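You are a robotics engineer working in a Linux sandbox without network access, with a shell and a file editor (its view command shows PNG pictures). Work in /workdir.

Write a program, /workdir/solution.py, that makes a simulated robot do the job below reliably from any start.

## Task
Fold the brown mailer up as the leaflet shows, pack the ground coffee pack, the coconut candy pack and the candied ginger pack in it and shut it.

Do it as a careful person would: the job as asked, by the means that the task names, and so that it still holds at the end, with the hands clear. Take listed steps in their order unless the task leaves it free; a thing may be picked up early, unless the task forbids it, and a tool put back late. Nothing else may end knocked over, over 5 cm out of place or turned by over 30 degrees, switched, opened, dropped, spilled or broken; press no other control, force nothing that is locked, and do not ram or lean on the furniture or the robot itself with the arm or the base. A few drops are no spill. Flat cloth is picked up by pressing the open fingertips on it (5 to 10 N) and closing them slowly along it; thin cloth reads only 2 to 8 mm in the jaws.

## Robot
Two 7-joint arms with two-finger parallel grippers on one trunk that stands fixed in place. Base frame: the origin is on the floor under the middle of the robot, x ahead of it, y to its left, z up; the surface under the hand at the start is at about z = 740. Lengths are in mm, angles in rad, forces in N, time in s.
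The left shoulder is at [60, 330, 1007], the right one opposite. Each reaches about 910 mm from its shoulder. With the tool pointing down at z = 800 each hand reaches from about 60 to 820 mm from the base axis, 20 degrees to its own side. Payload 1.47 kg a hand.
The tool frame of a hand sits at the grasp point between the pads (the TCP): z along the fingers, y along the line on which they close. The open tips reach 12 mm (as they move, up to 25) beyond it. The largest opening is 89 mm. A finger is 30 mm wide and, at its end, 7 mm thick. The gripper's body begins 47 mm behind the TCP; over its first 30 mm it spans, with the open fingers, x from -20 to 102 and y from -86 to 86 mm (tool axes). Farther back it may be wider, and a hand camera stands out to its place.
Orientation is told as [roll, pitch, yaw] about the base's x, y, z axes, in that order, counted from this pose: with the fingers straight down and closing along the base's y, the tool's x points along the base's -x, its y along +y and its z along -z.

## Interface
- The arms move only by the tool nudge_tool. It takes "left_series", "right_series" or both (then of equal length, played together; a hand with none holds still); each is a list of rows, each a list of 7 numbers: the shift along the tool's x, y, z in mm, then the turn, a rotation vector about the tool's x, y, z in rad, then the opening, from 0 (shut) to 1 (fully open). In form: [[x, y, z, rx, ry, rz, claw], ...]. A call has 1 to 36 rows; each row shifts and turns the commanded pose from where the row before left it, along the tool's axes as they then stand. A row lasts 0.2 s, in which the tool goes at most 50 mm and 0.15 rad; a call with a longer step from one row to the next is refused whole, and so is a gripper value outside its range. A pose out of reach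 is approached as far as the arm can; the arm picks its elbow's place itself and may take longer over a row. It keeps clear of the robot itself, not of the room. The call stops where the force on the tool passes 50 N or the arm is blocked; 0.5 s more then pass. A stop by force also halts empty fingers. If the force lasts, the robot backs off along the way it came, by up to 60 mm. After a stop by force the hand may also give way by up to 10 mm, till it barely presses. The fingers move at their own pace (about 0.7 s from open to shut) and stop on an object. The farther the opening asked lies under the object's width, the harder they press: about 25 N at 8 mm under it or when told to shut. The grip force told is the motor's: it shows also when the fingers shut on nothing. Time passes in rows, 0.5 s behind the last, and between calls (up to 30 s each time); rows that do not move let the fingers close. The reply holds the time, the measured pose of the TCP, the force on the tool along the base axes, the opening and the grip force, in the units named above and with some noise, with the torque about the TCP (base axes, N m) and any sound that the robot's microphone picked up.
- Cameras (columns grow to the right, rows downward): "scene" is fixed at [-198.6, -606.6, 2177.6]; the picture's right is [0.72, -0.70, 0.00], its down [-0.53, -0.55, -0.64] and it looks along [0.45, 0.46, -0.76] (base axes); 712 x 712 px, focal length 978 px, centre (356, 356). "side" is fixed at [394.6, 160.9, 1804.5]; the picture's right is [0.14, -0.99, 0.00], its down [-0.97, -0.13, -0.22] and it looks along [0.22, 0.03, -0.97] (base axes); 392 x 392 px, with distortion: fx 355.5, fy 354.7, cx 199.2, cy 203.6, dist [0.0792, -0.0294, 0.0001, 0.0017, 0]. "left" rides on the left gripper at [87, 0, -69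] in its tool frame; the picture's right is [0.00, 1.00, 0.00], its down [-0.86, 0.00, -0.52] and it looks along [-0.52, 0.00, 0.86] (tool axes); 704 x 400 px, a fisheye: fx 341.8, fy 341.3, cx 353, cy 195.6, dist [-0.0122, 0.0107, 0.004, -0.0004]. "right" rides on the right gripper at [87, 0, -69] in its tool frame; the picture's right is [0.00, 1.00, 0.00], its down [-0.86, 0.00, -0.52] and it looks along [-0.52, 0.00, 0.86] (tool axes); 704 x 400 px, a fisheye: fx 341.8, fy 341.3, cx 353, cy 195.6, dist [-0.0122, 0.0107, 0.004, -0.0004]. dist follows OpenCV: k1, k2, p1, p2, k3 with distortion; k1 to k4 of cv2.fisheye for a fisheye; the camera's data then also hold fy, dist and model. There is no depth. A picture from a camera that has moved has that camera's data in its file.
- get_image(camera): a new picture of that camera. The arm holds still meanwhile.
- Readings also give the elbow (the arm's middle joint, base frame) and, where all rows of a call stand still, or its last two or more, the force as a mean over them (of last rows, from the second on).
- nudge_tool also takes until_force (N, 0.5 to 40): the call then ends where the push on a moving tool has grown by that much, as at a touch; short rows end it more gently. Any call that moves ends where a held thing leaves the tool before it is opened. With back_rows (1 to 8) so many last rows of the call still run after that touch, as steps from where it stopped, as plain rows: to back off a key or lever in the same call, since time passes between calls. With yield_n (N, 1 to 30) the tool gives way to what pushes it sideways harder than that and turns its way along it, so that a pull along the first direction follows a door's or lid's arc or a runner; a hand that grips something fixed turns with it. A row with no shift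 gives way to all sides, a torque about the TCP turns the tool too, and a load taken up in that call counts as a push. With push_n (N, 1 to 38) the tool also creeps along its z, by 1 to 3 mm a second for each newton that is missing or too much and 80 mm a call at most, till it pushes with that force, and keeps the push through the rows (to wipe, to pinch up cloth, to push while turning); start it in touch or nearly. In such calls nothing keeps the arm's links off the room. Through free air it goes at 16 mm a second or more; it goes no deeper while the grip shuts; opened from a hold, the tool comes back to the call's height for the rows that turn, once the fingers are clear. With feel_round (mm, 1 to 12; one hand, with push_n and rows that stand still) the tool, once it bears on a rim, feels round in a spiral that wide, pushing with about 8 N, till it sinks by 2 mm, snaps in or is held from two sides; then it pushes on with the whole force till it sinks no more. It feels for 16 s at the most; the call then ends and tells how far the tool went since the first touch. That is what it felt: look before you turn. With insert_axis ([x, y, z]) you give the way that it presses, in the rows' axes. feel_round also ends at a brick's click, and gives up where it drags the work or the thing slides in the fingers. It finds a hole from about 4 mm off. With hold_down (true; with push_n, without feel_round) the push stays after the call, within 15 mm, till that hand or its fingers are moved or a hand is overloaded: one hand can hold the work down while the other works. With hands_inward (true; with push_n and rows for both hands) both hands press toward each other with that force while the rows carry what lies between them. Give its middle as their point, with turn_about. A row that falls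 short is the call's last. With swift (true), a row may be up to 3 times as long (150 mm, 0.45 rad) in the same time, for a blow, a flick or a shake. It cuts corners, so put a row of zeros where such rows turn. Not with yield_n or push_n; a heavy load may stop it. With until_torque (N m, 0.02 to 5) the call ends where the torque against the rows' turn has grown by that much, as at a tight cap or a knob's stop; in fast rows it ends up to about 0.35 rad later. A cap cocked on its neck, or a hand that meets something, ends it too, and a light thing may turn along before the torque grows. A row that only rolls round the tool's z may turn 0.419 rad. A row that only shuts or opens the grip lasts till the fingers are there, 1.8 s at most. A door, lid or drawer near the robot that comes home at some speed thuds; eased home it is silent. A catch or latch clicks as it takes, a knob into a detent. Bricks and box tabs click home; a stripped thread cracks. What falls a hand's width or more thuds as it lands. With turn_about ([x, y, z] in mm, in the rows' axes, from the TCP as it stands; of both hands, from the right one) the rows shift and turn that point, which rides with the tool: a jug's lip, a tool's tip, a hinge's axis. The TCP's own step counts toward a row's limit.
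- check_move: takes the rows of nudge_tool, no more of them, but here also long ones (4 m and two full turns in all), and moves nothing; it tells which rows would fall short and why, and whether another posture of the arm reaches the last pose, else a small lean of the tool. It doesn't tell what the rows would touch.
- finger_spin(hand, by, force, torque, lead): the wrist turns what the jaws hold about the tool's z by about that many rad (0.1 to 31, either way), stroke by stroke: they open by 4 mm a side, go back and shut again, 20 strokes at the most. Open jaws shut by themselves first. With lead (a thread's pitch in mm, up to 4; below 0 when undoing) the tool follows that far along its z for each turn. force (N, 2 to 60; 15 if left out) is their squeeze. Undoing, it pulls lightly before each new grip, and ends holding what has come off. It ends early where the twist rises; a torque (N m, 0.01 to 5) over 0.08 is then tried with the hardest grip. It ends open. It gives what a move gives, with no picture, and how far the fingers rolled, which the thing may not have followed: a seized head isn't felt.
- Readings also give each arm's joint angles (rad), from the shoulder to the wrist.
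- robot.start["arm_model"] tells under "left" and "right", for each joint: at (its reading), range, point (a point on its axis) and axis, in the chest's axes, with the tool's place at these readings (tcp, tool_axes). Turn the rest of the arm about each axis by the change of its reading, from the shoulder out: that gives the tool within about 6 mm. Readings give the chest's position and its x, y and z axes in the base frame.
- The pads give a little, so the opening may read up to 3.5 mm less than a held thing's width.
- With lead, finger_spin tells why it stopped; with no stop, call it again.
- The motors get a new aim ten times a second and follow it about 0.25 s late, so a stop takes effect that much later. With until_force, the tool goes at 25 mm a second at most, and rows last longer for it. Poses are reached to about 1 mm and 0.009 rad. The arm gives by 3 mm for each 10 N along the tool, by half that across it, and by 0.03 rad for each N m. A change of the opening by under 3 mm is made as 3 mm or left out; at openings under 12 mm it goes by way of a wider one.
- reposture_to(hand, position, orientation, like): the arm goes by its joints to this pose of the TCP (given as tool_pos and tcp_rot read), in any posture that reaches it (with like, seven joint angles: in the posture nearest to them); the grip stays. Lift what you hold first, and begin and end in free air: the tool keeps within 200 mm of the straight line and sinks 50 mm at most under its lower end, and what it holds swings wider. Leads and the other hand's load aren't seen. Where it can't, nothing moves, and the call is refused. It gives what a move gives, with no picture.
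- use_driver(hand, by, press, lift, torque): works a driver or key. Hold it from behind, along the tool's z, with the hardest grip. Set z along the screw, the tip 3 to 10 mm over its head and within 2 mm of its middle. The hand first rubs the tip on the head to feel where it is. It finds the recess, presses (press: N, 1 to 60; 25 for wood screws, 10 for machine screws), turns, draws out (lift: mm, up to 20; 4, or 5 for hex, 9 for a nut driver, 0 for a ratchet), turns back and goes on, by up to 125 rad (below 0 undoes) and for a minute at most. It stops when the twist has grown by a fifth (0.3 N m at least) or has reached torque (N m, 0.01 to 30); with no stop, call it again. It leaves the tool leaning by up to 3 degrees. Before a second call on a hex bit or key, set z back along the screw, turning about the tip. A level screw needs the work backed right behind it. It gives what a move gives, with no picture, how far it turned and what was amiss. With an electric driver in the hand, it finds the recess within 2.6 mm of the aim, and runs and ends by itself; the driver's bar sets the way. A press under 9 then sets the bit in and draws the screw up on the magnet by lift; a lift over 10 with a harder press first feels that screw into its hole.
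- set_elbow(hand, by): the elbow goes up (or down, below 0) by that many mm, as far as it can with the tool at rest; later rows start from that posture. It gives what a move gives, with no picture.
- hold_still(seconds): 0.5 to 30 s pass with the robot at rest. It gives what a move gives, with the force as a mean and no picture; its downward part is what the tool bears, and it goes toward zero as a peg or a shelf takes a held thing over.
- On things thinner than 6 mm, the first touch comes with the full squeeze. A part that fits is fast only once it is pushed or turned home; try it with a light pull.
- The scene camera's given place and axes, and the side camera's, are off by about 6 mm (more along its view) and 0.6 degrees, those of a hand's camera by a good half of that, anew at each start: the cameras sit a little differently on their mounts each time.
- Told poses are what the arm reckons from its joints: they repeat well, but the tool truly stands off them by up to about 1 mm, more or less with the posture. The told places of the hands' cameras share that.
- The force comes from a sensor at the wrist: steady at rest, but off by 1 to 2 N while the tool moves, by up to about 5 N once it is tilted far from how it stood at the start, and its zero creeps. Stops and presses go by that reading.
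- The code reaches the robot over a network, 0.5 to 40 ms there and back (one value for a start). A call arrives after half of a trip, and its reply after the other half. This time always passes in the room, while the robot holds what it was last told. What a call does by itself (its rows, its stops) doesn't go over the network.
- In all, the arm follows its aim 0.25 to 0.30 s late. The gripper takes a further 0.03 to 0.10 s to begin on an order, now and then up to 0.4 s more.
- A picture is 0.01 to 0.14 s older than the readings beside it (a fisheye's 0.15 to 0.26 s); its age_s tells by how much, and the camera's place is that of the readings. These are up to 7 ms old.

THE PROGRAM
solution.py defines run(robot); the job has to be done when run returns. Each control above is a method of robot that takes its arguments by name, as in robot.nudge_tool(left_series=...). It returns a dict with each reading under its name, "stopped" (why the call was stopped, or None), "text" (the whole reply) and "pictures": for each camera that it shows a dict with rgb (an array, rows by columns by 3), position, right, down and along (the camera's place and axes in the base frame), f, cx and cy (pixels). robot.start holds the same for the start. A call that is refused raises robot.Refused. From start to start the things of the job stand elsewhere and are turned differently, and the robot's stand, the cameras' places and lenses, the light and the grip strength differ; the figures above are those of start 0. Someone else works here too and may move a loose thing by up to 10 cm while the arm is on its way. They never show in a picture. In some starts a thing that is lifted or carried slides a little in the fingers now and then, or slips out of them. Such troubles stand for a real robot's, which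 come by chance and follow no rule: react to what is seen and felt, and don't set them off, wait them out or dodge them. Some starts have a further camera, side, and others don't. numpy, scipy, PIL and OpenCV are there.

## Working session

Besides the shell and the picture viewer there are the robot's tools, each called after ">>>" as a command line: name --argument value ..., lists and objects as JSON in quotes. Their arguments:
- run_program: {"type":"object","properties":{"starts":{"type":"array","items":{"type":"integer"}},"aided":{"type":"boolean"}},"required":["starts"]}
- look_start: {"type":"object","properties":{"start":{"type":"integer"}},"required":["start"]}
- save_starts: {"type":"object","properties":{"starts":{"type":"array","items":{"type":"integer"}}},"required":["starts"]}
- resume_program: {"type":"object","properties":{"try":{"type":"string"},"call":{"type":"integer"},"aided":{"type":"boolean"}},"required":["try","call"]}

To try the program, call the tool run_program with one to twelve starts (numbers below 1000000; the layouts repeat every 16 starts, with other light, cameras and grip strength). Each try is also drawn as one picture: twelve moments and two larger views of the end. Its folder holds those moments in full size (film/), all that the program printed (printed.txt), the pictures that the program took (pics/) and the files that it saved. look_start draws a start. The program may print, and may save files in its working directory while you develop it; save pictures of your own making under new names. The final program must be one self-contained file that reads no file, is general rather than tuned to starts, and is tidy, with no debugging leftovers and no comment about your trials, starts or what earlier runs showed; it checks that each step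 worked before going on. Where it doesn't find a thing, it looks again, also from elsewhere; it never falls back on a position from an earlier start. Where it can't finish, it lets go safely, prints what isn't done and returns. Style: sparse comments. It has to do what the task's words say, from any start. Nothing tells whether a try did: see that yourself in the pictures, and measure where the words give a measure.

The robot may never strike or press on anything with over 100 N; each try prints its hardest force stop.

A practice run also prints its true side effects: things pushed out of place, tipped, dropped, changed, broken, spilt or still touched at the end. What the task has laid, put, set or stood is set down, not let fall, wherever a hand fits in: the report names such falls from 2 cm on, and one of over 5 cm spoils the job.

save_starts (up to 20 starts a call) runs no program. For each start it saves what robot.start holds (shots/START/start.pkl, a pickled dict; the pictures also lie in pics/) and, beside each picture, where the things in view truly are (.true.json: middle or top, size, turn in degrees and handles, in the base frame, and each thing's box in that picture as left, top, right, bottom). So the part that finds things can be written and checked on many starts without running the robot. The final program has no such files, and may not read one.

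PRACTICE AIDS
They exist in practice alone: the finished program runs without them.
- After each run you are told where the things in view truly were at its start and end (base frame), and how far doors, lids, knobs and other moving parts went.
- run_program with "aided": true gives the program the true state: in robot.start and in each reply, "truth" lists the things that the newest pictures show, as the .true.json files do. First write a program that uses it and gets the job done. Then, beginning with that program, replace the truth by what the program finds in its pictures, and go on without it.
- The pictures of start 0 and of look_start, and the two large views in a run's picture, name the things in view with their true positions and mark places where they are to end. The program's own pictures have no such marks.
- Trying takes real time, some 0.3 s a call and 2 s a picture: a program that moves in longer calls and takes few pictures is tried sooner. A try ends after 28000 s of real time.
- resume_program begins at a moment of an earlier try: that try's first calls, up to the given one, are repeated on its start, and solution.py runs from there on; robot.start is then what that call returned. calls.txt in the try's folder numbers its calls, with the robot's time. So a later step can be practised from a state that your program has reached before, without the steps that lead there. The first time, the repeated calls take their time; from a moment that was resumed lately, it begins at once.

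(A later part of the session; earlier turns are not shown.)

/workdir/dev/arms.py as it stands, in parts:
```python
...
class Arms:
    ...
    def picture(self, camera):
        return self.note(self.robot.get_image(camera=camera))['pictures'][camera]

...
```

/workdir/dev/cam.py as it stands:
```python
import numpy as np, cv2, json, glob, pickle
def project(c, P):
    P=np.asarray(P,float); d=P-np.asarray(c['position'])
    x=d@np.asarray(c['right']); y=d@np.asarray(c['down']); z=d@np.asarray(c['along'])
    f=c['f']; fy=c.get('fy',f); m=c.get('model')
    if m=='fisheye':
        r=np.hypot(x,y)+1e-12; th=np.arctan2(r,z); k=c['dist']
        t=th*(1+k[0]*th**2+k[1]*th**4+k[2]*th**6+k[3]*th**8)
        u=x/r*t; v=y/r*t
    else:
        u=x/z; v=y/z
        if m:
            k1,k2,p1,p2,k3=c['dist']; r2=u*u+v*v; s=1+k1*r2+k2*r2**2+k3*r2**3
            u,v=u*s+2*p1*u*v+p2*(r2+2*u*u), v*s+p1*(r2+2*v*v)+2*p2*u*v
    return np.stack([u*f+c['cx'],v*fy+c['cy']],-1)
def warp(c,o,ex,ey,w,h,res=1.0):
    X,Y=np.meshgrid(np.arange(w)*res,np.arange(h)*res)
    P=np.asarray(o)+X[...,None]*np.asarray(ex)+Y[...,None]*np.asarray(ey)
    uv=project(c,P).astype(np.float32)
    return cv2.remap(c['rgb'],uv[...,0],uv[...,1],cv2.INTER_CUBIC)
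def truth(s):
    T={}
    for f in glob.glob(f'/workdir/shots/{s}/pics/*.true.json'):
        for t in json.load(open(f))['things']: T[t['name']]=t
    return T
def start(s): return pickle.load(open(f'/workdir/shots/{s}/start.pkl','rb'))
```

View /tmp/m.png

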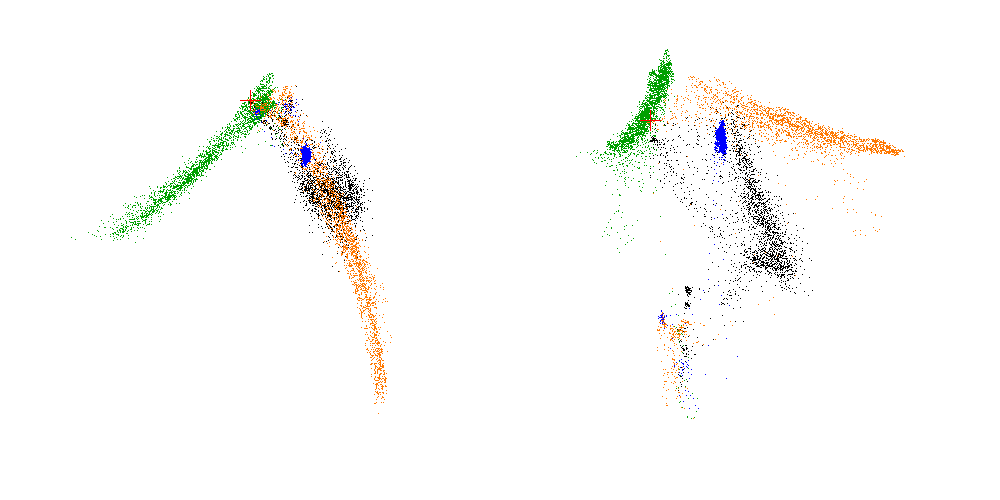

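```bash
mkdir -p /workdir/src && cd /workdir/src && cat > a_geo.py <<'E'
"""Folds the mailer, packs the three packs into it and shuts it. Lengths are in mm, angles in degrees."""
import re

import cv2
import numpy as np
from scipy import ndimage
from scipy.spatial.transform import Rotation

X, Y, Z = np.eye(3)
DOWN = np.diag([-1.0, 1.0, -1.0])
SIDE = {'left': -1, 'right': 1}
OTHER = {'left': 'right', 'right': 'left'}
TABLE = 740.0
JAWS = 88.9
PACKS = ('coffee pack', 'coconut pack', 'ginger pack')


class Trouble(Exception):
    pass


def vec(*a):
    return np.array(a, float)


def unit(v):
    return v / np.linalg.norm(v)


def sin(angle):
    return np.sin(np.radians(angle))


def cos(angle):
    return np.cos(np.radians(angle))


def wrap(angle):
    return (angle + 180) % 360 - 180


def rot(axis, angle):
    return Rotation.from_rotvec(axis * np.radians(angle)).as_matrix()


def frame(z, x):
    z = unit(z)
    x = unit(x - z * (x @ z))
    return np.column_stack([x, np.cross(z, x), z])


def reach(gap):
    """How far the fingertips stand out beyond the TCP at this opening."""
    return np.sqrt(55 ** 2 - (gap / 2 - 9) ** 2) - 29.95


# ---------------------------------------------------------------- shapes

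class Panel:
    """A convex slab, hinged on its parent: its half-spaces, points along its rims and points on its face."""

    def __init__(self, outline, parent=None, hinge=Z, axis=X, thick=3):
        self.parent, self.hinge, self.axis = parent, hinge, axis
        corners = np.array([(*c, 0) for c in outline], float)
        normals, offsets, rim, runs = [Z, -Z], [thick, 0], [], []
        for a, b in zip(corners, np.roll(corners, -1, 0)):
            out = unit(np.cross(b - a, Z))
            normals.append(out * np.sign(out @ (a - corners.mean(0))))
            offsets.append(normals[-1] @ a)
            n = max(1, int(np.linalg.norm(b - a) / 7))
            rim += [a + (b - a) * (k + 0.5) / n + z * Z for k in range(n) for z in (0, thick)]
            runs += [unit(b - a)] * 2 * n
        self.normals, self.offsets, self.rim, self.runs = map(np.array, (normals, offsets, rim, runs))
        grid = np.mgrid[-207:208:18, -100:250:20, thick:thick + 1].reshape(3, -1).T * vec(1, 1, 1)
        self.face = grid[np.all(grid @ self.normals[2:].T < self.offsets[2:] - 1, 1)]


def mirrored(half):
    return half + [(-u, v) for u, v in half[::-1]]


def blank():
    """The mailer's panels, in its own axes: x along the box, y towards the lid, z up from the table."""
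    panels = {
        'base': Panel(mirrored([(103, -52), (103, 52)])),
        'front': Panel(mirrored([(100, -105), (100, -52)]), 'base', vec(0, -52, 1.5), -X),
        'back': Panel(mirrored([(100, 52), (100, 105)]), 'base', vec(0, 52, 1.5)),
        'lid': Panel(mirrored([(92, 105), (92, 204)]), 'back', vec(0, 105, 1.5)),
        'tuck': Panel(mirrored([(89, 204), (89, 234), (82, 246), (68, 252)]), 'lid', vec(0, 204, 1.5)),
    }
    ear = [(100, 54), (145, 54), (148, 57), (148, 88), (124, 101), (100, 103)]
    wing = [(92, 107), (104, 111), (117, 121), (128, 134), (137.5, 152), (137.5, 183), (92, 199)]
    for side, s in SIDE.items():
        for name, parent, outline in (
                ('front ear', 'front', [(u, -v) for u, v in ear]),
                ('back ear', 'back', ear),
                ('wing', 'lid', wing),
                ('outer', 'base', [(103, -53), (156, -53), (156, 53), (103, 53)]),
                ('top', side + ' outer', [(156, -50), (163, -49), (163, 49), (156, 50)]),
                ('inner', side + ' top', [(163, -48.5), (215, -46), (215, 46), (163, 48.5)])):
            panels[f'{side} {name}'] = Panel([(s * u, v) for u, v in outline], parent,
                                             vec(s * outline[0][0], 0, 1.5), -s * Y)
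    return panels


MAILER = blank()
PACK = {'body': Panel(mirrored([(22, -35), (22, 35)]), thick=22)}


class Thing:
    """Where the mailer or a pack lies and how it is folded, and hand poses told in its axes."""

    def __init__(self, name, x, y, yaw, angles=()):
        self.name, self.origin, self.yaw, self.axes = name, vec(x, y, TABLE), yaw, rot(Z, yaw)
        self.shape = PACK if name in PACKS else MAILER
        self.angles = dict.fromkeys(self.shape, 0.0) | dict(angles)

    def moved(self, x, y, yaw):
        return Thing(self.name, self.origin[0] + x, self.origin[1] + y, self.yaw + yaw, self.angles)

    def folded(self, angles):
        return Thing(self.name, *self.origin[:2], self.yaw, self.angles | angles)

    def panels(self):
        """Each panel with its turn and shift."""
        placed = {None: (None, self.axes, self.origin)}
        for name, panel in self.shape.items():
            _, R, t = placed[panel.parent]
            turn = rot(panel.axis, self.angles[name])
            placed[name] = panel, R @ turn, t + R @ (panel.hinge - turn @ panel.hinge)
        return [placed[name] for name in self.shape]

    def rims(self):
        parts = [(panel.rim @ R.T + t, panel.runs @ R.T) for panel, R, t in self.panels()]
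        return [np.vstack(part) for part in zip(*parts)]

    def faces(self):
        return np.vstack([panel.face @ R.T + t for panel, R, t in self.panels()])

    def covers(self, eye, points):
        """Which of the rays from the eye through these points meet it."""
        met = np.zeros(len(points), bool)
        for panel, R, t in self.panels():
            rate = panel.normals @ R.T @ (points - eye).T + 1e-9
            far = (panel.offsets - panel.normals @ R.T @ (eye - t))[:, None] / rate
            met |= np.where(rate < 0, far, 0).max(0) < np.where(rate > 0, far, np.inf).min(0)
        return met

    def at(self, point):
        return self.origin + self.axes @ point

    def off(self, other):
        """Roughly how far its points lie from those of the other."""
        size = 35 if self.shape is PACK else 100
        return np.linalg.norm(self.origin - other.origin) + size * abs(np.radians(wrap(self.yaw - other.yaw)))

    def tips(self, point, R, gap=0):
        """The pose with the middle between the fingertips at this point."""
        return self.at(point - R[:, 2] * reach(gap)), self.axes @ R, gap

    def touch(self, point, normal, R):
        """The pose with the shut fingers' end against the face that has this outward normal."""
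        n = R.T @ normal
        return self.tips(point + normal * (15 * abs(n[0]) + 6 * abs(n[1])), R)
E
cat > b_see.py <<'E'


# ---------------------------------------------------------------- seeing

def ramp(values, low, high):
    return np.clip((values - low) / (high - low), 0, 1)


def tones(rgb):
    """Log of red over green, of blue over green, and of green."""
    r, g, b = np.log(cv2.GaussianBlur(rgb.astype(np.float32), (0, 0), 0.7) + 4).transpose(2, 0, 1)
    return np.dstack([r - g, b - g, g])


def table_tone(rgb):
    """The middling tone among the bright greenish pixels."""
    found = tones(rgb).reshape(-1, 3)
    return np.median(found[(found[:, 0] < 0.03) & (found[:, 2] > np.percentile(found[:, 2], 60))], 0)


class View:
    """A hand camera's picture, sorted by its colours as they differ from the table's."""

    def __init__(self, hand, picture, table, mount):
        self.hand, self.picture = hand, picture
        self.seat(mount)
        red, blue, light = (tones(picture['rgb']) - table).transpose(2, 0, 1)
        brown, pink = (0.79 * red - 0.61 * blue) / 0.356, (0.61 * red + 0.79 * blue) / 0.2
        card = ramp(brown, 0, 1) * ramp(pink, 1, 0) * (light > -1.7)
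        self.table = ramp(np.hypot(brown, 1.2 * pink), 1, 0) * (light > -1.1)
        self.ground = self.table + ramp(pink, 0, 1) * (brown > 0.8) * (light > -1.7)
        self.solid = np.maximum(card, ramp(pink, -0.3, -1.3) * (light > -1.7))
        self.colour = {
            'mailer': card,
            'coffee pack': card * ramp(brown, 1.1, 1.4) * ramp(brown, 2.4, 2.1) * ramp(light, -0.4, -0.7),
            'coconut pack': ramp(pink, -0.6, -1.4) * ramp(blue, -0.05, -0.2),
            'ginger pack': ramp(brown, 1.7, 2.3) * ramp(light, -0.9, -0.6),
        }

    def seat(self, mount):
        """Corrects the camera's told place by a shift and a turn in its own axes."""
        told = np.column_stack([self.picture[k] for k in ('right', 'down', 'along')])
        self.eye = self.picture['position'] + told @ mount[:3]
        self.axes = told @ Rotation.from_rotvec(np.radians(mount[3:])).as_matrix()

    def pixels(self, points):
        c = self.picture
        x, y, z = np.moveaxis((points - self.eye) @ self.axes, -1, 0)
        r = np.hypot(x, y) + 1e-9
        angle = np.minimum(np.arctan2(r, z), 1.5)
        scale = angle * (1 + sum(k * angle ** (2 * i + 2) for i, k in enumerate(c['dist']))) / r
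        return c['cy'] + c['fy'] * y * scale, c['cx'] + c['f'] * x * scale

    def read(self, layer, points):
        return ndimage.map_coordinates(layer, self.pixels(points), order=1)

    def border(self, points, out, span):
        """How far along `out` from each point a thing gives way to the ground; nan where none does."""
        steps = np.linspace(-span, span, 21)
        band = max(1.2, span / 6) * vec(0.5, 1, 1.5)
        at = points[:, None, None] + out[:, None, None] * (steps[:, None] + np.r_[-band, band])[..., None]
        score = self.read(self.solid, at[:, :, :3]).mean(2) * self.read(self.ground, at[:, :, 3:]).mean(2)
        best = (score - 0.15 * abs(steps) / span).argmax(1)
        peak = score[np.arange(len(best)), best]
        weight = np.maximum(score - 0.6 * peak[:, None], 0) * (abs(steps - steps[best, None]) < 2 * band[1]) + 1e-9
        return np.where((peak > 0.4) & (best % 20 > 0), weight @ steps / weight.sum(1), np.nan)

    def outline(self, thing, span):
        """The rim points found on a thing's outline, the planes through the eye in which they were seen, and how
        many ought to have been found."""
        points, runs = thing.rims()
        out = np.cross(points - self.eye, runs)
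        out /= np.linalg.norm(out, axis=1)[:, None]
        side = thing.covers(self.eye, points - 0.5 * out) * 1 - thing.covers(self.eye, points + 0.5 * out)
        out *= side[:, None]
        index = np.flatnonzero(~thing.covers(self.eye, points + 5 * out) & (side != 0))
        points, runs, out, side = points[index], runs[index], out[index], side[index, None]
        found = self.border(points, out, span)
        seen = np.isfinite(found)
        shown = np.minimum(*(self.read(self.solid + self.ground, points + by * out) for by in (-3, 3))) > 0.6
        planes = (np.cross(points + found[:, None] * out - self.eye, runs) * side)[seen]
        return index[seen], planes / np.linalg.norm(planes, axis=1)[:, None] @ self.axes, np.sum(shown | seen)


def fit(thing, views, loose=(), mounts=(), spans=(16, 10, 6, 4, 3)):
    """Moves a thing, bends its loose panels (name: how far it may be off) and reseats the cameras whose mounts are
    given, till its outline lies on that in the pictures. Also returns the share of the outline that agrees."""
    loose = dict(loose)
    doubt = vec(40, 40, 20, *loose.values(), *[3, 3, 3, 0.4, 0.4, 0.4] * len(mounts))

    def state(x):
        for hand, mount in zip(mounts, x[3 + len(loose):].reshape(-1, 6)):
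            mounts[hand] = mount
        for view in views if mounts else ():
            view.seat(mounts[view.hand])
        return thing.moved(*x[:3]).folded({name: thing.angles[name] + by for name, by in zip(loose, x[3:])})

    def misses(x):
        points = state(x).rims()[0]
        return np.concatenate([np.sum((points[index] - view.eye) @ view.axes * planes, 1)
                               for view, (index, planes, _) in zip(views, seen)])

    x = np.zeros(len(doubt))
    for span in spans:
        seen = [view.outline(state(x), span) for view in views]
        miss = misses(x)
        slope = np.column_stack([(misses(x + 0.05 * d) - miss) / 0.05 for d in np.eye(len(x))])
        step = np.zeros(len(x))
        for scale in span * vec(0.6, 0.4, 0.3, 0.3, 0.3):
            weighted = slope.T * 0.5 / (1 + ((miss + slope @ step) / scale) ** 2) ** 2
            step = np.linalg.solve(weighted @ slope + np.diag(doubt ** -2), -weighted @ miss - x / doubt ** 2)
        x += step
    least = 16 if thing.shape is PACK else 50
    return state(x), np.sum(abs(misses(x)) < 2.5) / max(sum(s[2] for s in seen), least)


def search(thing, views, x, y, turn):
    """The place, within these spans, where a thing lies best on its colour in the pictures."""
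    step = 10 if thing.shape is PACK else 16
    points = thing.faces() - thing.origin
    shifts = np.mgrid[-x:x + 1:step, -y:y + 1:step, :1].reshape(3, -1).T
    layers = [view.colour[thing.name] - 0.7 * view.ground for view in views]
    best = []
    for yaw in np.arange(-turn, turn + 1, 160 / step):
        at = thing.origin + shifts[:, None] + points @ rot(Z, yaw).T
        score = sum(view.read(layer, at).sum(1) for view, layer in zip(views, layers))
        best.append((score.max(), *shifts[score.argmax(), :2], yaw))
    return thing.moved(*max(best)[1:])


def table_edge(views):
    """The x at which the table begins, from cameras that are over it."""
    grid = np.moveaxis(np.mgrid[150:750:2, -500:501:20, TABLE:TABLE + 1], 0, -1)
    votes = sum(view.read(2 * view.table + view.solid - 1, grid).sum((1, 2)) for view in views)
    return 151 + 2 * np.argmin(np.cumsum(votes))
E
cat > /workdir/dev/vv.py <<'E'
import json, glob, time, sys, pickle
from cam import start, truth
for f in ('a_geo','b_see'): exec(open(f'/workdir/src/{f}.py').read())
np.set_printoptions(precision=2,suppress=True,linewidth=220)
NAMES={'coffee pack':'ground coffee pack','coconut pack':'coconut candy pack','ginger pack':'candied ginger pack','mailer':'brown mailer'}
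def load(f):
    c=json.load(open(f[:-4]+'.json')); c={k:np.array(v) if isinstance(v,list) else v for k,v in c.items()}
    c['rgb']=cv2.imread(f)[...,::-1].copy(); return c
def draw(view,box,span=4,im=None):
    if im is None: im=view.picture['rgb'][...,::-1].copy()
    P,T=box.rims()
    out=np.cross(P-view.eye,T); out/=np.linalg.norm(out,axis=1)[:,None]
    sil=np.flatnonzero(box.covers(view.eye,P-.5*out)!=box.covers(view.eye,P+.5*out))
    idx,pl,_=view.outline(box,span); m=np.sum((P[idx]-view.eye)@view.axes*pl,1); good=set(idx[abs(m)<2.5])
    for i in sil:
        v,u=view.pixels(P[i]); 
        if abs(u)<2000 and abs(v)<2000: cv2.circle(im,(int(u*16),int(v*16)),20,(0,255,0) if i in good else (255,0,255),-1,cv2.LINE_AA,4)
    return im
def grid(ims,cols,f='/tmp/m.png',sc=1):
    ims=[cv2.resize(i,None,fx=sc,fy=sc,interpolation=cv2.INTER_AREA) for i in ims]
    while len(ims)%cols: ims.append(ims[0]*0)
    cv2.imwrite(f,np.vstack([np.hstack(ims[i:i+cols]) for i in range(0,len(ims),cols)]))
E
cd /workdir/dev && cat > v2.py <<'E'
from vv import *
for s in range(16):
    S=start(s); T=truth(s); m=T['brown mailer']
    V=[View(h,S['pictures'][h],table_tone(S['pictures'][h]['rgb']),np.zeros(6)) for h in SIDE]
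    t=time.time(); b=search(Thing('mailer',560,0,0),V,300,300,180); t1=time.time()
    b2,q=fit(b,V); e=table_edge(V)
    print(s,b2.origin[:2]-m['centre'][:2],round(wrap(b2.yaw-m['yaw']),1),round(q,2),'edge',e,round(t1-t,1),end=' | ')
    for n in PACKS:
        p=search(Thing(n,e+220,0,0),V,200,560,90); p,q=fit(p,V,spans=(10,6,4,4)); t=T.get(NAMES[n])
        if t: print(np.int32(t['centre'][:2]),np.int32(p.origin[:2]-t['centre'][:2]),round(wrap(2*(p.yaw-t['yaw']))/2),round(q,2),end=' | ')
    print()
E
python3 v2.py
```

```text
0 [-2.14  0.14] 0.6 0.47 edge 423 2.6 | [597 452] [-6  1] 0 0.35 | [ 620 -225] [-17  10] 76 0.21 | [812 -37] [2 0] 0 0.61 | 
1 [-0.64  1.62] -0.1 0.64 edge 229 2.3 | [422 334] [ 3 -3] 0 0.55 | [ 641 -224] [-7 27] -90 0.19 | [ 380 -297] [-4 -5] 0 0.54 | 
2 [-2.21 -4.42] 0.3 0.38 edge 421 2.0 | [720 360] [-12 -12] -1 0.25 | [ 668 -252] [-4  1] 0 0.3 | [ 650 -348] [-2  6] -1 0.38 | 
3 [-0.3  -3.01] -0.7 0.32 edge 469 2.0 | [772 155] [ 0 -3] -1 0.43 | [ 681 -295] [-40   7] 87 0.15 | [ 760 -416] [-5 -4] -4 0.37 | 
4 [-1.19  0.3 ] -0.1 0.73 edge 423 2.0 | [581 308] [4 0] -1 0.6 | [ 591 -294] [-16   5] 88 0.28 | [ 718 -229] [0 0] 0 0.75 | 
5 [-1.73  0.51] 0.1 0.68 edge 425 2.2 | [626 475] [ 6 11] 2 0.62 | [ 710 -220] [-76 149] 38 0.55 | [638 -69] [-4 -1] 1 0.55 | 
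6 [ 2.07 -0.58] -0.4 0.56 edge 515 2.1 | [687 341] [11  9] 0 0.41 | [ 880 -351] [-11  26] -88 0.17 | [ 668 -361] [-7 10] 89 0.27 | 
7 [-3.08 -4.72] -0.6 0.57 edge 423 2.0 | [580 370] [-3 -6] 0 0.56 | [ 694 -144] [-26  21] -85 0.32 | [ 524 -211] [-2 -3] 0 0.61 | 
8 [-2.28 -0.46] 0.7 0.63 edge 421 2.1 | [624 220] [0 0] 0 0.46 | [ 612 -358] [-9 12] 89 0.26 | [ 644 -491] [ 0 -4] 0 0.68 | 
9 [0.15 0.62] 0.2 0.49 edge 379 2.1 | [547 319] [0 5] 0 0.59 | [ 457 -234] [198 -90] 2 0.22 | [ 655 -343] [-2  0] 0 0.63 | 
10 [ 1.55 -1.06] -0.1 0.62 edge 471 2.0 | [558 272] [10  1] -1 0.43 | [ 557 -300] [-31  13] 80 0.09 | [ 822 -378] [-6  6] 0 0.52 | 
11 [-2.1  -1.13] 0.5 0.59 edge 375 2.0 | [494 332] [-3 -1] 0 0.74 | [ 538 -194] [131 -64] 22 0.17 | [ 682 -264] [-12   5] 72 0.17 | 
12 [-2.88 -2.89] 0.6 0.83 edge 371 2.0 | [441 233] [-5 -3] -1 0.75 | [ 475 -390] [130  62] 57 0.29 | [ 602 -340] [-1 -4] 1 0.74 | 
13 [-0.59  4.  ] -0.1 0.61 edge 419 2.1 | [569 350] [-1  6] 0 0.53 | [ 636 -279] [-7 18] -11 0.12 | [ 728 -189] [0 3] 0 0.82 | 
14 [-0.3  -3.62] 0.2 0.55 edge 377 2.1 | [480 271] [ 1 -6] 0 0.43 | [ 561 -276] [-17  21] 89 0.26 | [ 761 -184] [10 -4] 0 0.59 | 
15 [-7.53  1.08] 0.1 0.55 edge 423 1.9 | [574 273] [ 2 -2] -1 0.54 | [ 601 -257] [-6  0] 1 0.37 | [ 483 -292] [-2 -5] 11 0.38 | 
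```

```bash
cd /workdir/dev && cat > /tmp/v3.py <<'E'
import sys; sys.path.insert(0,'/workdir/dev')
from vv import *
ims=[]
for s in (0,5,7,9,11,12):
    S=start(s); t=truth(s)[NAMES['coconut pack']]
    v=View('right',S['pictures']['right'],table_tone(S['pictures']['right']['rgb']),np.zeros(6))
    r,c=map(int,v.pixels(vec(*t['centre'])))
    crop=lambda im: cv2.resize(np.pad(im,((60,60),(60,60),(0,0)))[r:r+120,c:c+120],(240,240))
    ims+=[crop(v.picture['rgb'][...,::-1]),crop((np.dstack([v.ground,v.colour['coconut pack'],v.solid]).clip(0,1)*255).astype(np.uint8))]
grid(ims,4)
E
python3 /tmp/v3.py
```

```text
(no output)
```

View /tmp/m.png

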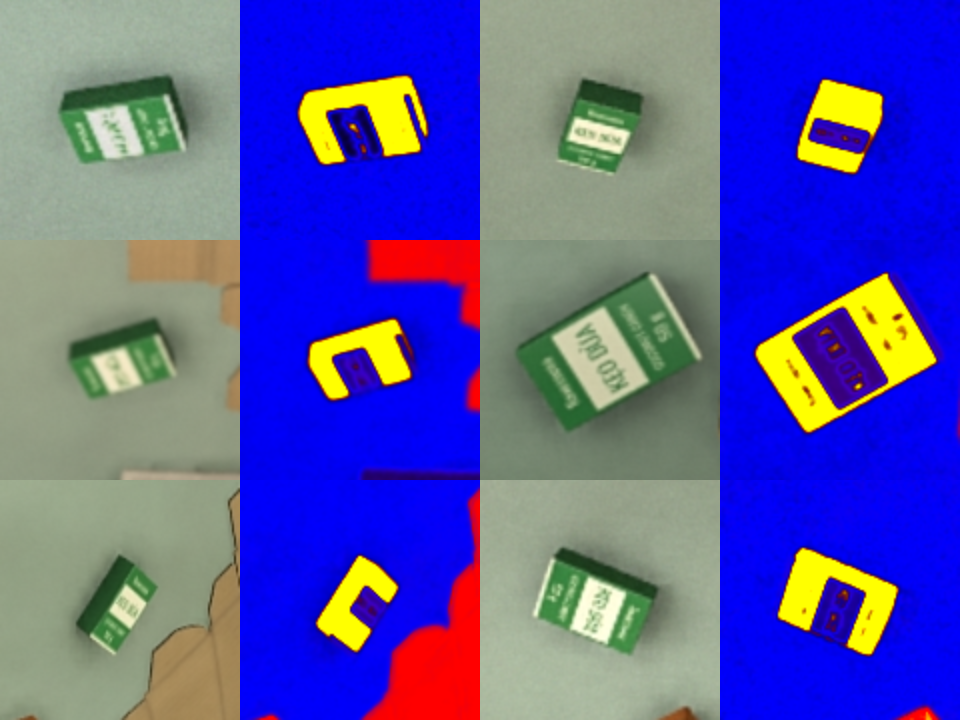

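```bash
cd /workdir/src && python3 - <<'E'
s=open('b_see.py').read()
old=s[s.index("        card = ramp(brown, 0, 1)"):s.index("    def seat")]
new='''        card = ramp(brown, 0, 1) * ramp(pink, 1, 0) * (light > -1.7)
        green = hulls((pink < -0.9) & (blue < -0.12) & (light > -1.7))
        self.table = ramp(np.hypot(brown, 1.2 * pink), 1, 0) * (light > -1.1) * (1 - green)
        self.ground = self.table + ramp(pink, 0, 1) * (brown > 0.8) * (light > -1.7)
        self.solid = np.maximum(card, green)
        self.colour = {
            'mailer': card,
            'coffee pack': card * ramp(brown, 1.1, 1.4) * ramp(brown, 2.4, 2.1) * ramp(light, -0.4, -0.7),
            'coconut pack': green,
            'ginger pack': ramp(brown, 1.7, 2.3) * ramp(light, -0.9, -0.6),
        }

'''
s=s.replace(old,new)
s=s.replace('''class View:''','''def hulls(mask):
    """The mask with its patches made convex, which takes in a pale label."""
    out = np.zeros(mask.shape, np.float32)
    for patch in cv2.findContours(mask.astype(np.uint8), cv2.RETR_EXTERNAL, cv2.CHAIN_APPROX_SIMPLE)[0]:
        if cv2.contourArea(patch) > 20:
            cv2.fillConvexPoly(out, cv2.convexHull(patch), 1)
    return cv2.GaussianBlur(out, (0, 0), 0.7)


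class View:''')
s=s.replace("    step = 10 if thing.shape is PACK else 16\n    points = thing.faces() - thing.origin\n","    step, points = (10, thing.rims()[0][::3]) if thing.shape is PACK else (16, thing.faces())\n    points = (points - thing.origin) * vec(0.85, 0.85, 1) ** (thing.shape is PACK)\n")
open('b_see.py','w').write(s)
E
cd ../dev; python3 v2.py | cut -d'|' -f2-
```

```text
 [597 452] [19 23] 88 0.23 | [ 620 -225] [0 0] 0 0.78 | [812 -37] [2 0] 0 0.61 | 
 [422 334] [ 3 -3] 0 0.55 | [ 641 -224] [-3  2] 0 0.32 | [ 380 -297] [-4 -5] 0 0.54 | 
 [720 360] [13 19] 89 0.31 | [ 668 -252] [6 0] -1 0.15 | [ 650 -348] [11 17] -1 0.29 | 
 [772 155] [ -33 -545] 35 0.11 | [ 681 -295] [ 0 -3] -1 0.39 | [ 760 -416] [-17   5] -89 0.21 | 
 [581 308] [4 0] -1 0.6 | [ 591 -294] [0 0] 0 0.85 | [ 718 -229] [0 0] 0 0.75 | 
 [626 475] [ 4 11] 5 0.47 | [ 710 -220] [ 6 -4] -1 0.55 | [638 -69] [5 1] 0 0.61 | 
 [687 341] [14 17] 36 0.18 | [ 880 -351] [4 0] 0 0.31 | [ 668 -361] [3 2] 0 0.64 | 
 [580 370] [ 8 17] 90 0.16 | [ 694 -144] [-1 -2] 2 0.75 | [ 524 -211] [-2 -3] 0 0.61 | 
 [624 220] [0 0] 6 0.39 | [ 612 -358] [-1 -3] -1 0.86 | [ 644 -491] [15 -5] -89 0.23 | 
 [547 319] [-1  8] -14 0.37 | [ 457 -234] [-2  1] 1 0.66 | [ 655 -343] [-2  0] 0 0.63 | 
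 [558 272] [ 1 -2] 0 0.68 | [ 557 -300] [ 1 -1] -10 0.41 | [ 822 -378] [ 6 -5] 0 0.5 | 
 [494 332] [-3 -1] 0 0.74 | [ 538 -194] [ 3 -2] 1 0.55 | [ 682 -264] [ 3 -6] -1 0.45 | 
 [441 233] [-5 -3] 0 0.76 | [ 475 -390] [ 1 -3] 0 0.78 | [ 602 -340] [-1 -4] 1 0.74 | 
 [569 350] [-1  6] 0 0.54 | [ 636 -279] [0 1] 0 0.57 | [ 728 -189] [0 3] 0 0.82 | 
 [480 271] [5 8] -1 0.42 | [ 561 -276] [ 4 -6] -1 0.75 | [ 761 -184] [ 9 -1] 0 0.59 | 
 [574 273] [ 2 -2] -1 0.54 | [ 601 -257] [-6 -3] 1 0.33 | [ 483 -292] [-2 -5] 11 0.38 | 
```

```bash
cd /workdir/src && python3 - <<'E'
s=open('b_see.py').read()
s=s.replace("    step, points = (10, thing.rims()[0][::3]) if thing.shape is PACK else (16, thing.faces())\n    points = (points - thing.origin) * vec(0.85, 0.85, 1) ** (thing.shape is PACK)\n","    step = 10 if thing.shape is PACK else 16\n    points = thing.faces() - thing.origin\n")
s=s.replace("card * ramp(brown, 1.1, 1.4) * ramp(brown, 2.4, 2.1) * ramp(light, -0.4, -0.7)","hulls((card > 0.5) & (brown > 1.25) & (brown < 2.25) & (light < -0.55))")
s=s.replace("ramp(brown, 1.7, 2.3) * ramp(light, -0.9, -0.6)","hulls((brown > 2) & (light > -0.75))")
s=s.replace('''def table_edge(''','''def locate(thing, views, loose=(), x=120, y=120, turn=40):
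    """A thing where it was expected or, failing that, within these spans; None if it isn't seen."""
    found, share = fit(thing, views, loose)
    if share < 0.75:
        near = search(thing, views, x, y, turn)
        guesses = [near.moved(0, 0, by) for by in range(0, 180, 30)] if thing.shape is PACK else [near]
        found, share = max([(found, share)] + [fit(guess, views, loose) for guess in guesses], key=lambda f: f[1])
    locate.share = share
    return found if share > 0.25 else None


def table_edge(''')
s=s.replace("spans=(16, 10, 6, 4, 3)):","):").replace("mounts=(), ):","mounts=()):").replace("for span in spans:","for span in (10, 8, 6, 4, 4) if thing.shape is PACK else (16, 10, 6, 4, 4):")
open('b_see.py','w').write(s)
E
cd ../dev; cat > v2.py <<'E'
from vv import *
for s in range(16):
    S=start(s); T=truth(s); m=T['brown mailer']
    V=[View(h,S['pictures'][h],table_tone(S['pictures'][h]['rgb']),np.zeros(6)) for h in SIDE]
    t=time.time(); b2=locate(Thing('mailer',560,0,0),V,(),300,300,180); t1=time.time()
    e=table_edge(V)
    print(s,b2.origin[:2]-m['centre'][:2],round(wrap(b2.yaw-m['yaw']),1),round(locate.share,2),'edge',e,round(t1-t,1),end=' | ')
    for n in PACKS:
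        p=locate(Thing(n,e+220,0,0),V,(),200,560,90); t=T.get(NAMES[n])
        if p: print(np.int32(p.origin[:2]-t['centre'][:2]),round(wrap(2*(p.yaw-t['yaw']))/2),end=' ')
        print(round(locate.share,2),end=' | ')
    print()
E
python3 v2.py
```

```text
0 [-2.1   0.16] 0.6 0.45 edge 423 2.4 | [6 6] -2 0.37 | [0 0] 0 0.76 | [2 0] 0 0.61 | 
1 [-0.67  1.57] -0.1 0.62 edge 229 2.5 | [ 3 -3] 0 0.55 | [-3  1] 0 0.37 | [-4 -5] 1 0.54 | 
2 [-2.28 -4.45] 0.3 0.34 edge 421 2.3 | [ -72 -701] 83 0.38 | [-4  2] 0 0.3 | [4 3] -1 0.5 | 
3 [-0.27 -3.03] -0.7 0.34 edge 469 2.4 | 0.11 | [-1 -3] -2 0.43 | [-15 -10] -3 0.43 | 
4 [-1.18  0.27] -0.1 0.63 edge 423 2.4 | [4 0] -1 0.62 | [0 0] 0 0.85 | [0 0] 0 0.75 | 
5 [-1.75  0.55] 0.1 0.58 edge 425 2.2 | [ 6 11] 2 0.62 | [-2  1] 2 0.52 | [5 1] 0 0.61 | 
6 [ 2.03 -0.54] -0.4 0.44 edge 515 2.3 | [ -16 -702] -35 0.54 | [ 0 14] -1 0.35 | [3 2] -1 0.64 | 
7 [-3.4  -4.72] -0.6 0.5 edge 423 2.2 | [-3 -6] 0 0.56 | [-1 -2] 1 0.75 | [-2 -3] 0 0.61 | 
8 [-2.2  -0.53] 0.7 0.62 edge 421 2.3 | [0 0] 0 0.46 | [-1 -3] -1 0.86 | [ 0 -4] 0 0.67 | 
9 [0.22 0.6 ] 0.1 0.43 edge 379 2.4 | [0 5] 0 0.59 | [-2  1] 1 0.67 | [-2  0] 0 0.63 | 
10 [ 1.47 -1.01] -0.0 0.6 edge 471 2.6 | [ 1 -2] 0 0.68 | [-1  4] 0 0.45 | [ 6 -5] 0 0.5 | 
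11 [-2.21 -1.17] 0.5 0.5 edge 375 2.0 | [-3 -1] 0 0.74 | [-3  0] 0 0.59 | [0 4] -2 0.42 | 
12 [-2.83 -2.9 ] 0.6 0.77 edge 371 2.1 | [-5 -3] -1 0.76 | [ 1 -3] 0 0.83 | [-1 -4] 1 0.75 | 
13 [-0.57  3.89] -0.1 0.6 edge 419 2.2 | [-1  6] 0 0.55 | [0 1] 0 0.55 | [0 3] 0 0.82 | 
14 [-0.26 -3.66] 0.3 0.51 edge 377 2.3 | [ 1 -6] -1 0.46 | [ 4 -6] -1 0.76 | [10 -4] 0 0.59 | 
15 [-7.61  1.12] 0.1 0.57 edge 423 2.4 | [ 2 -2] -1 0.54 | [-7 -1] 4 0.4 | [  0 -10] 0 0.5 | 
```

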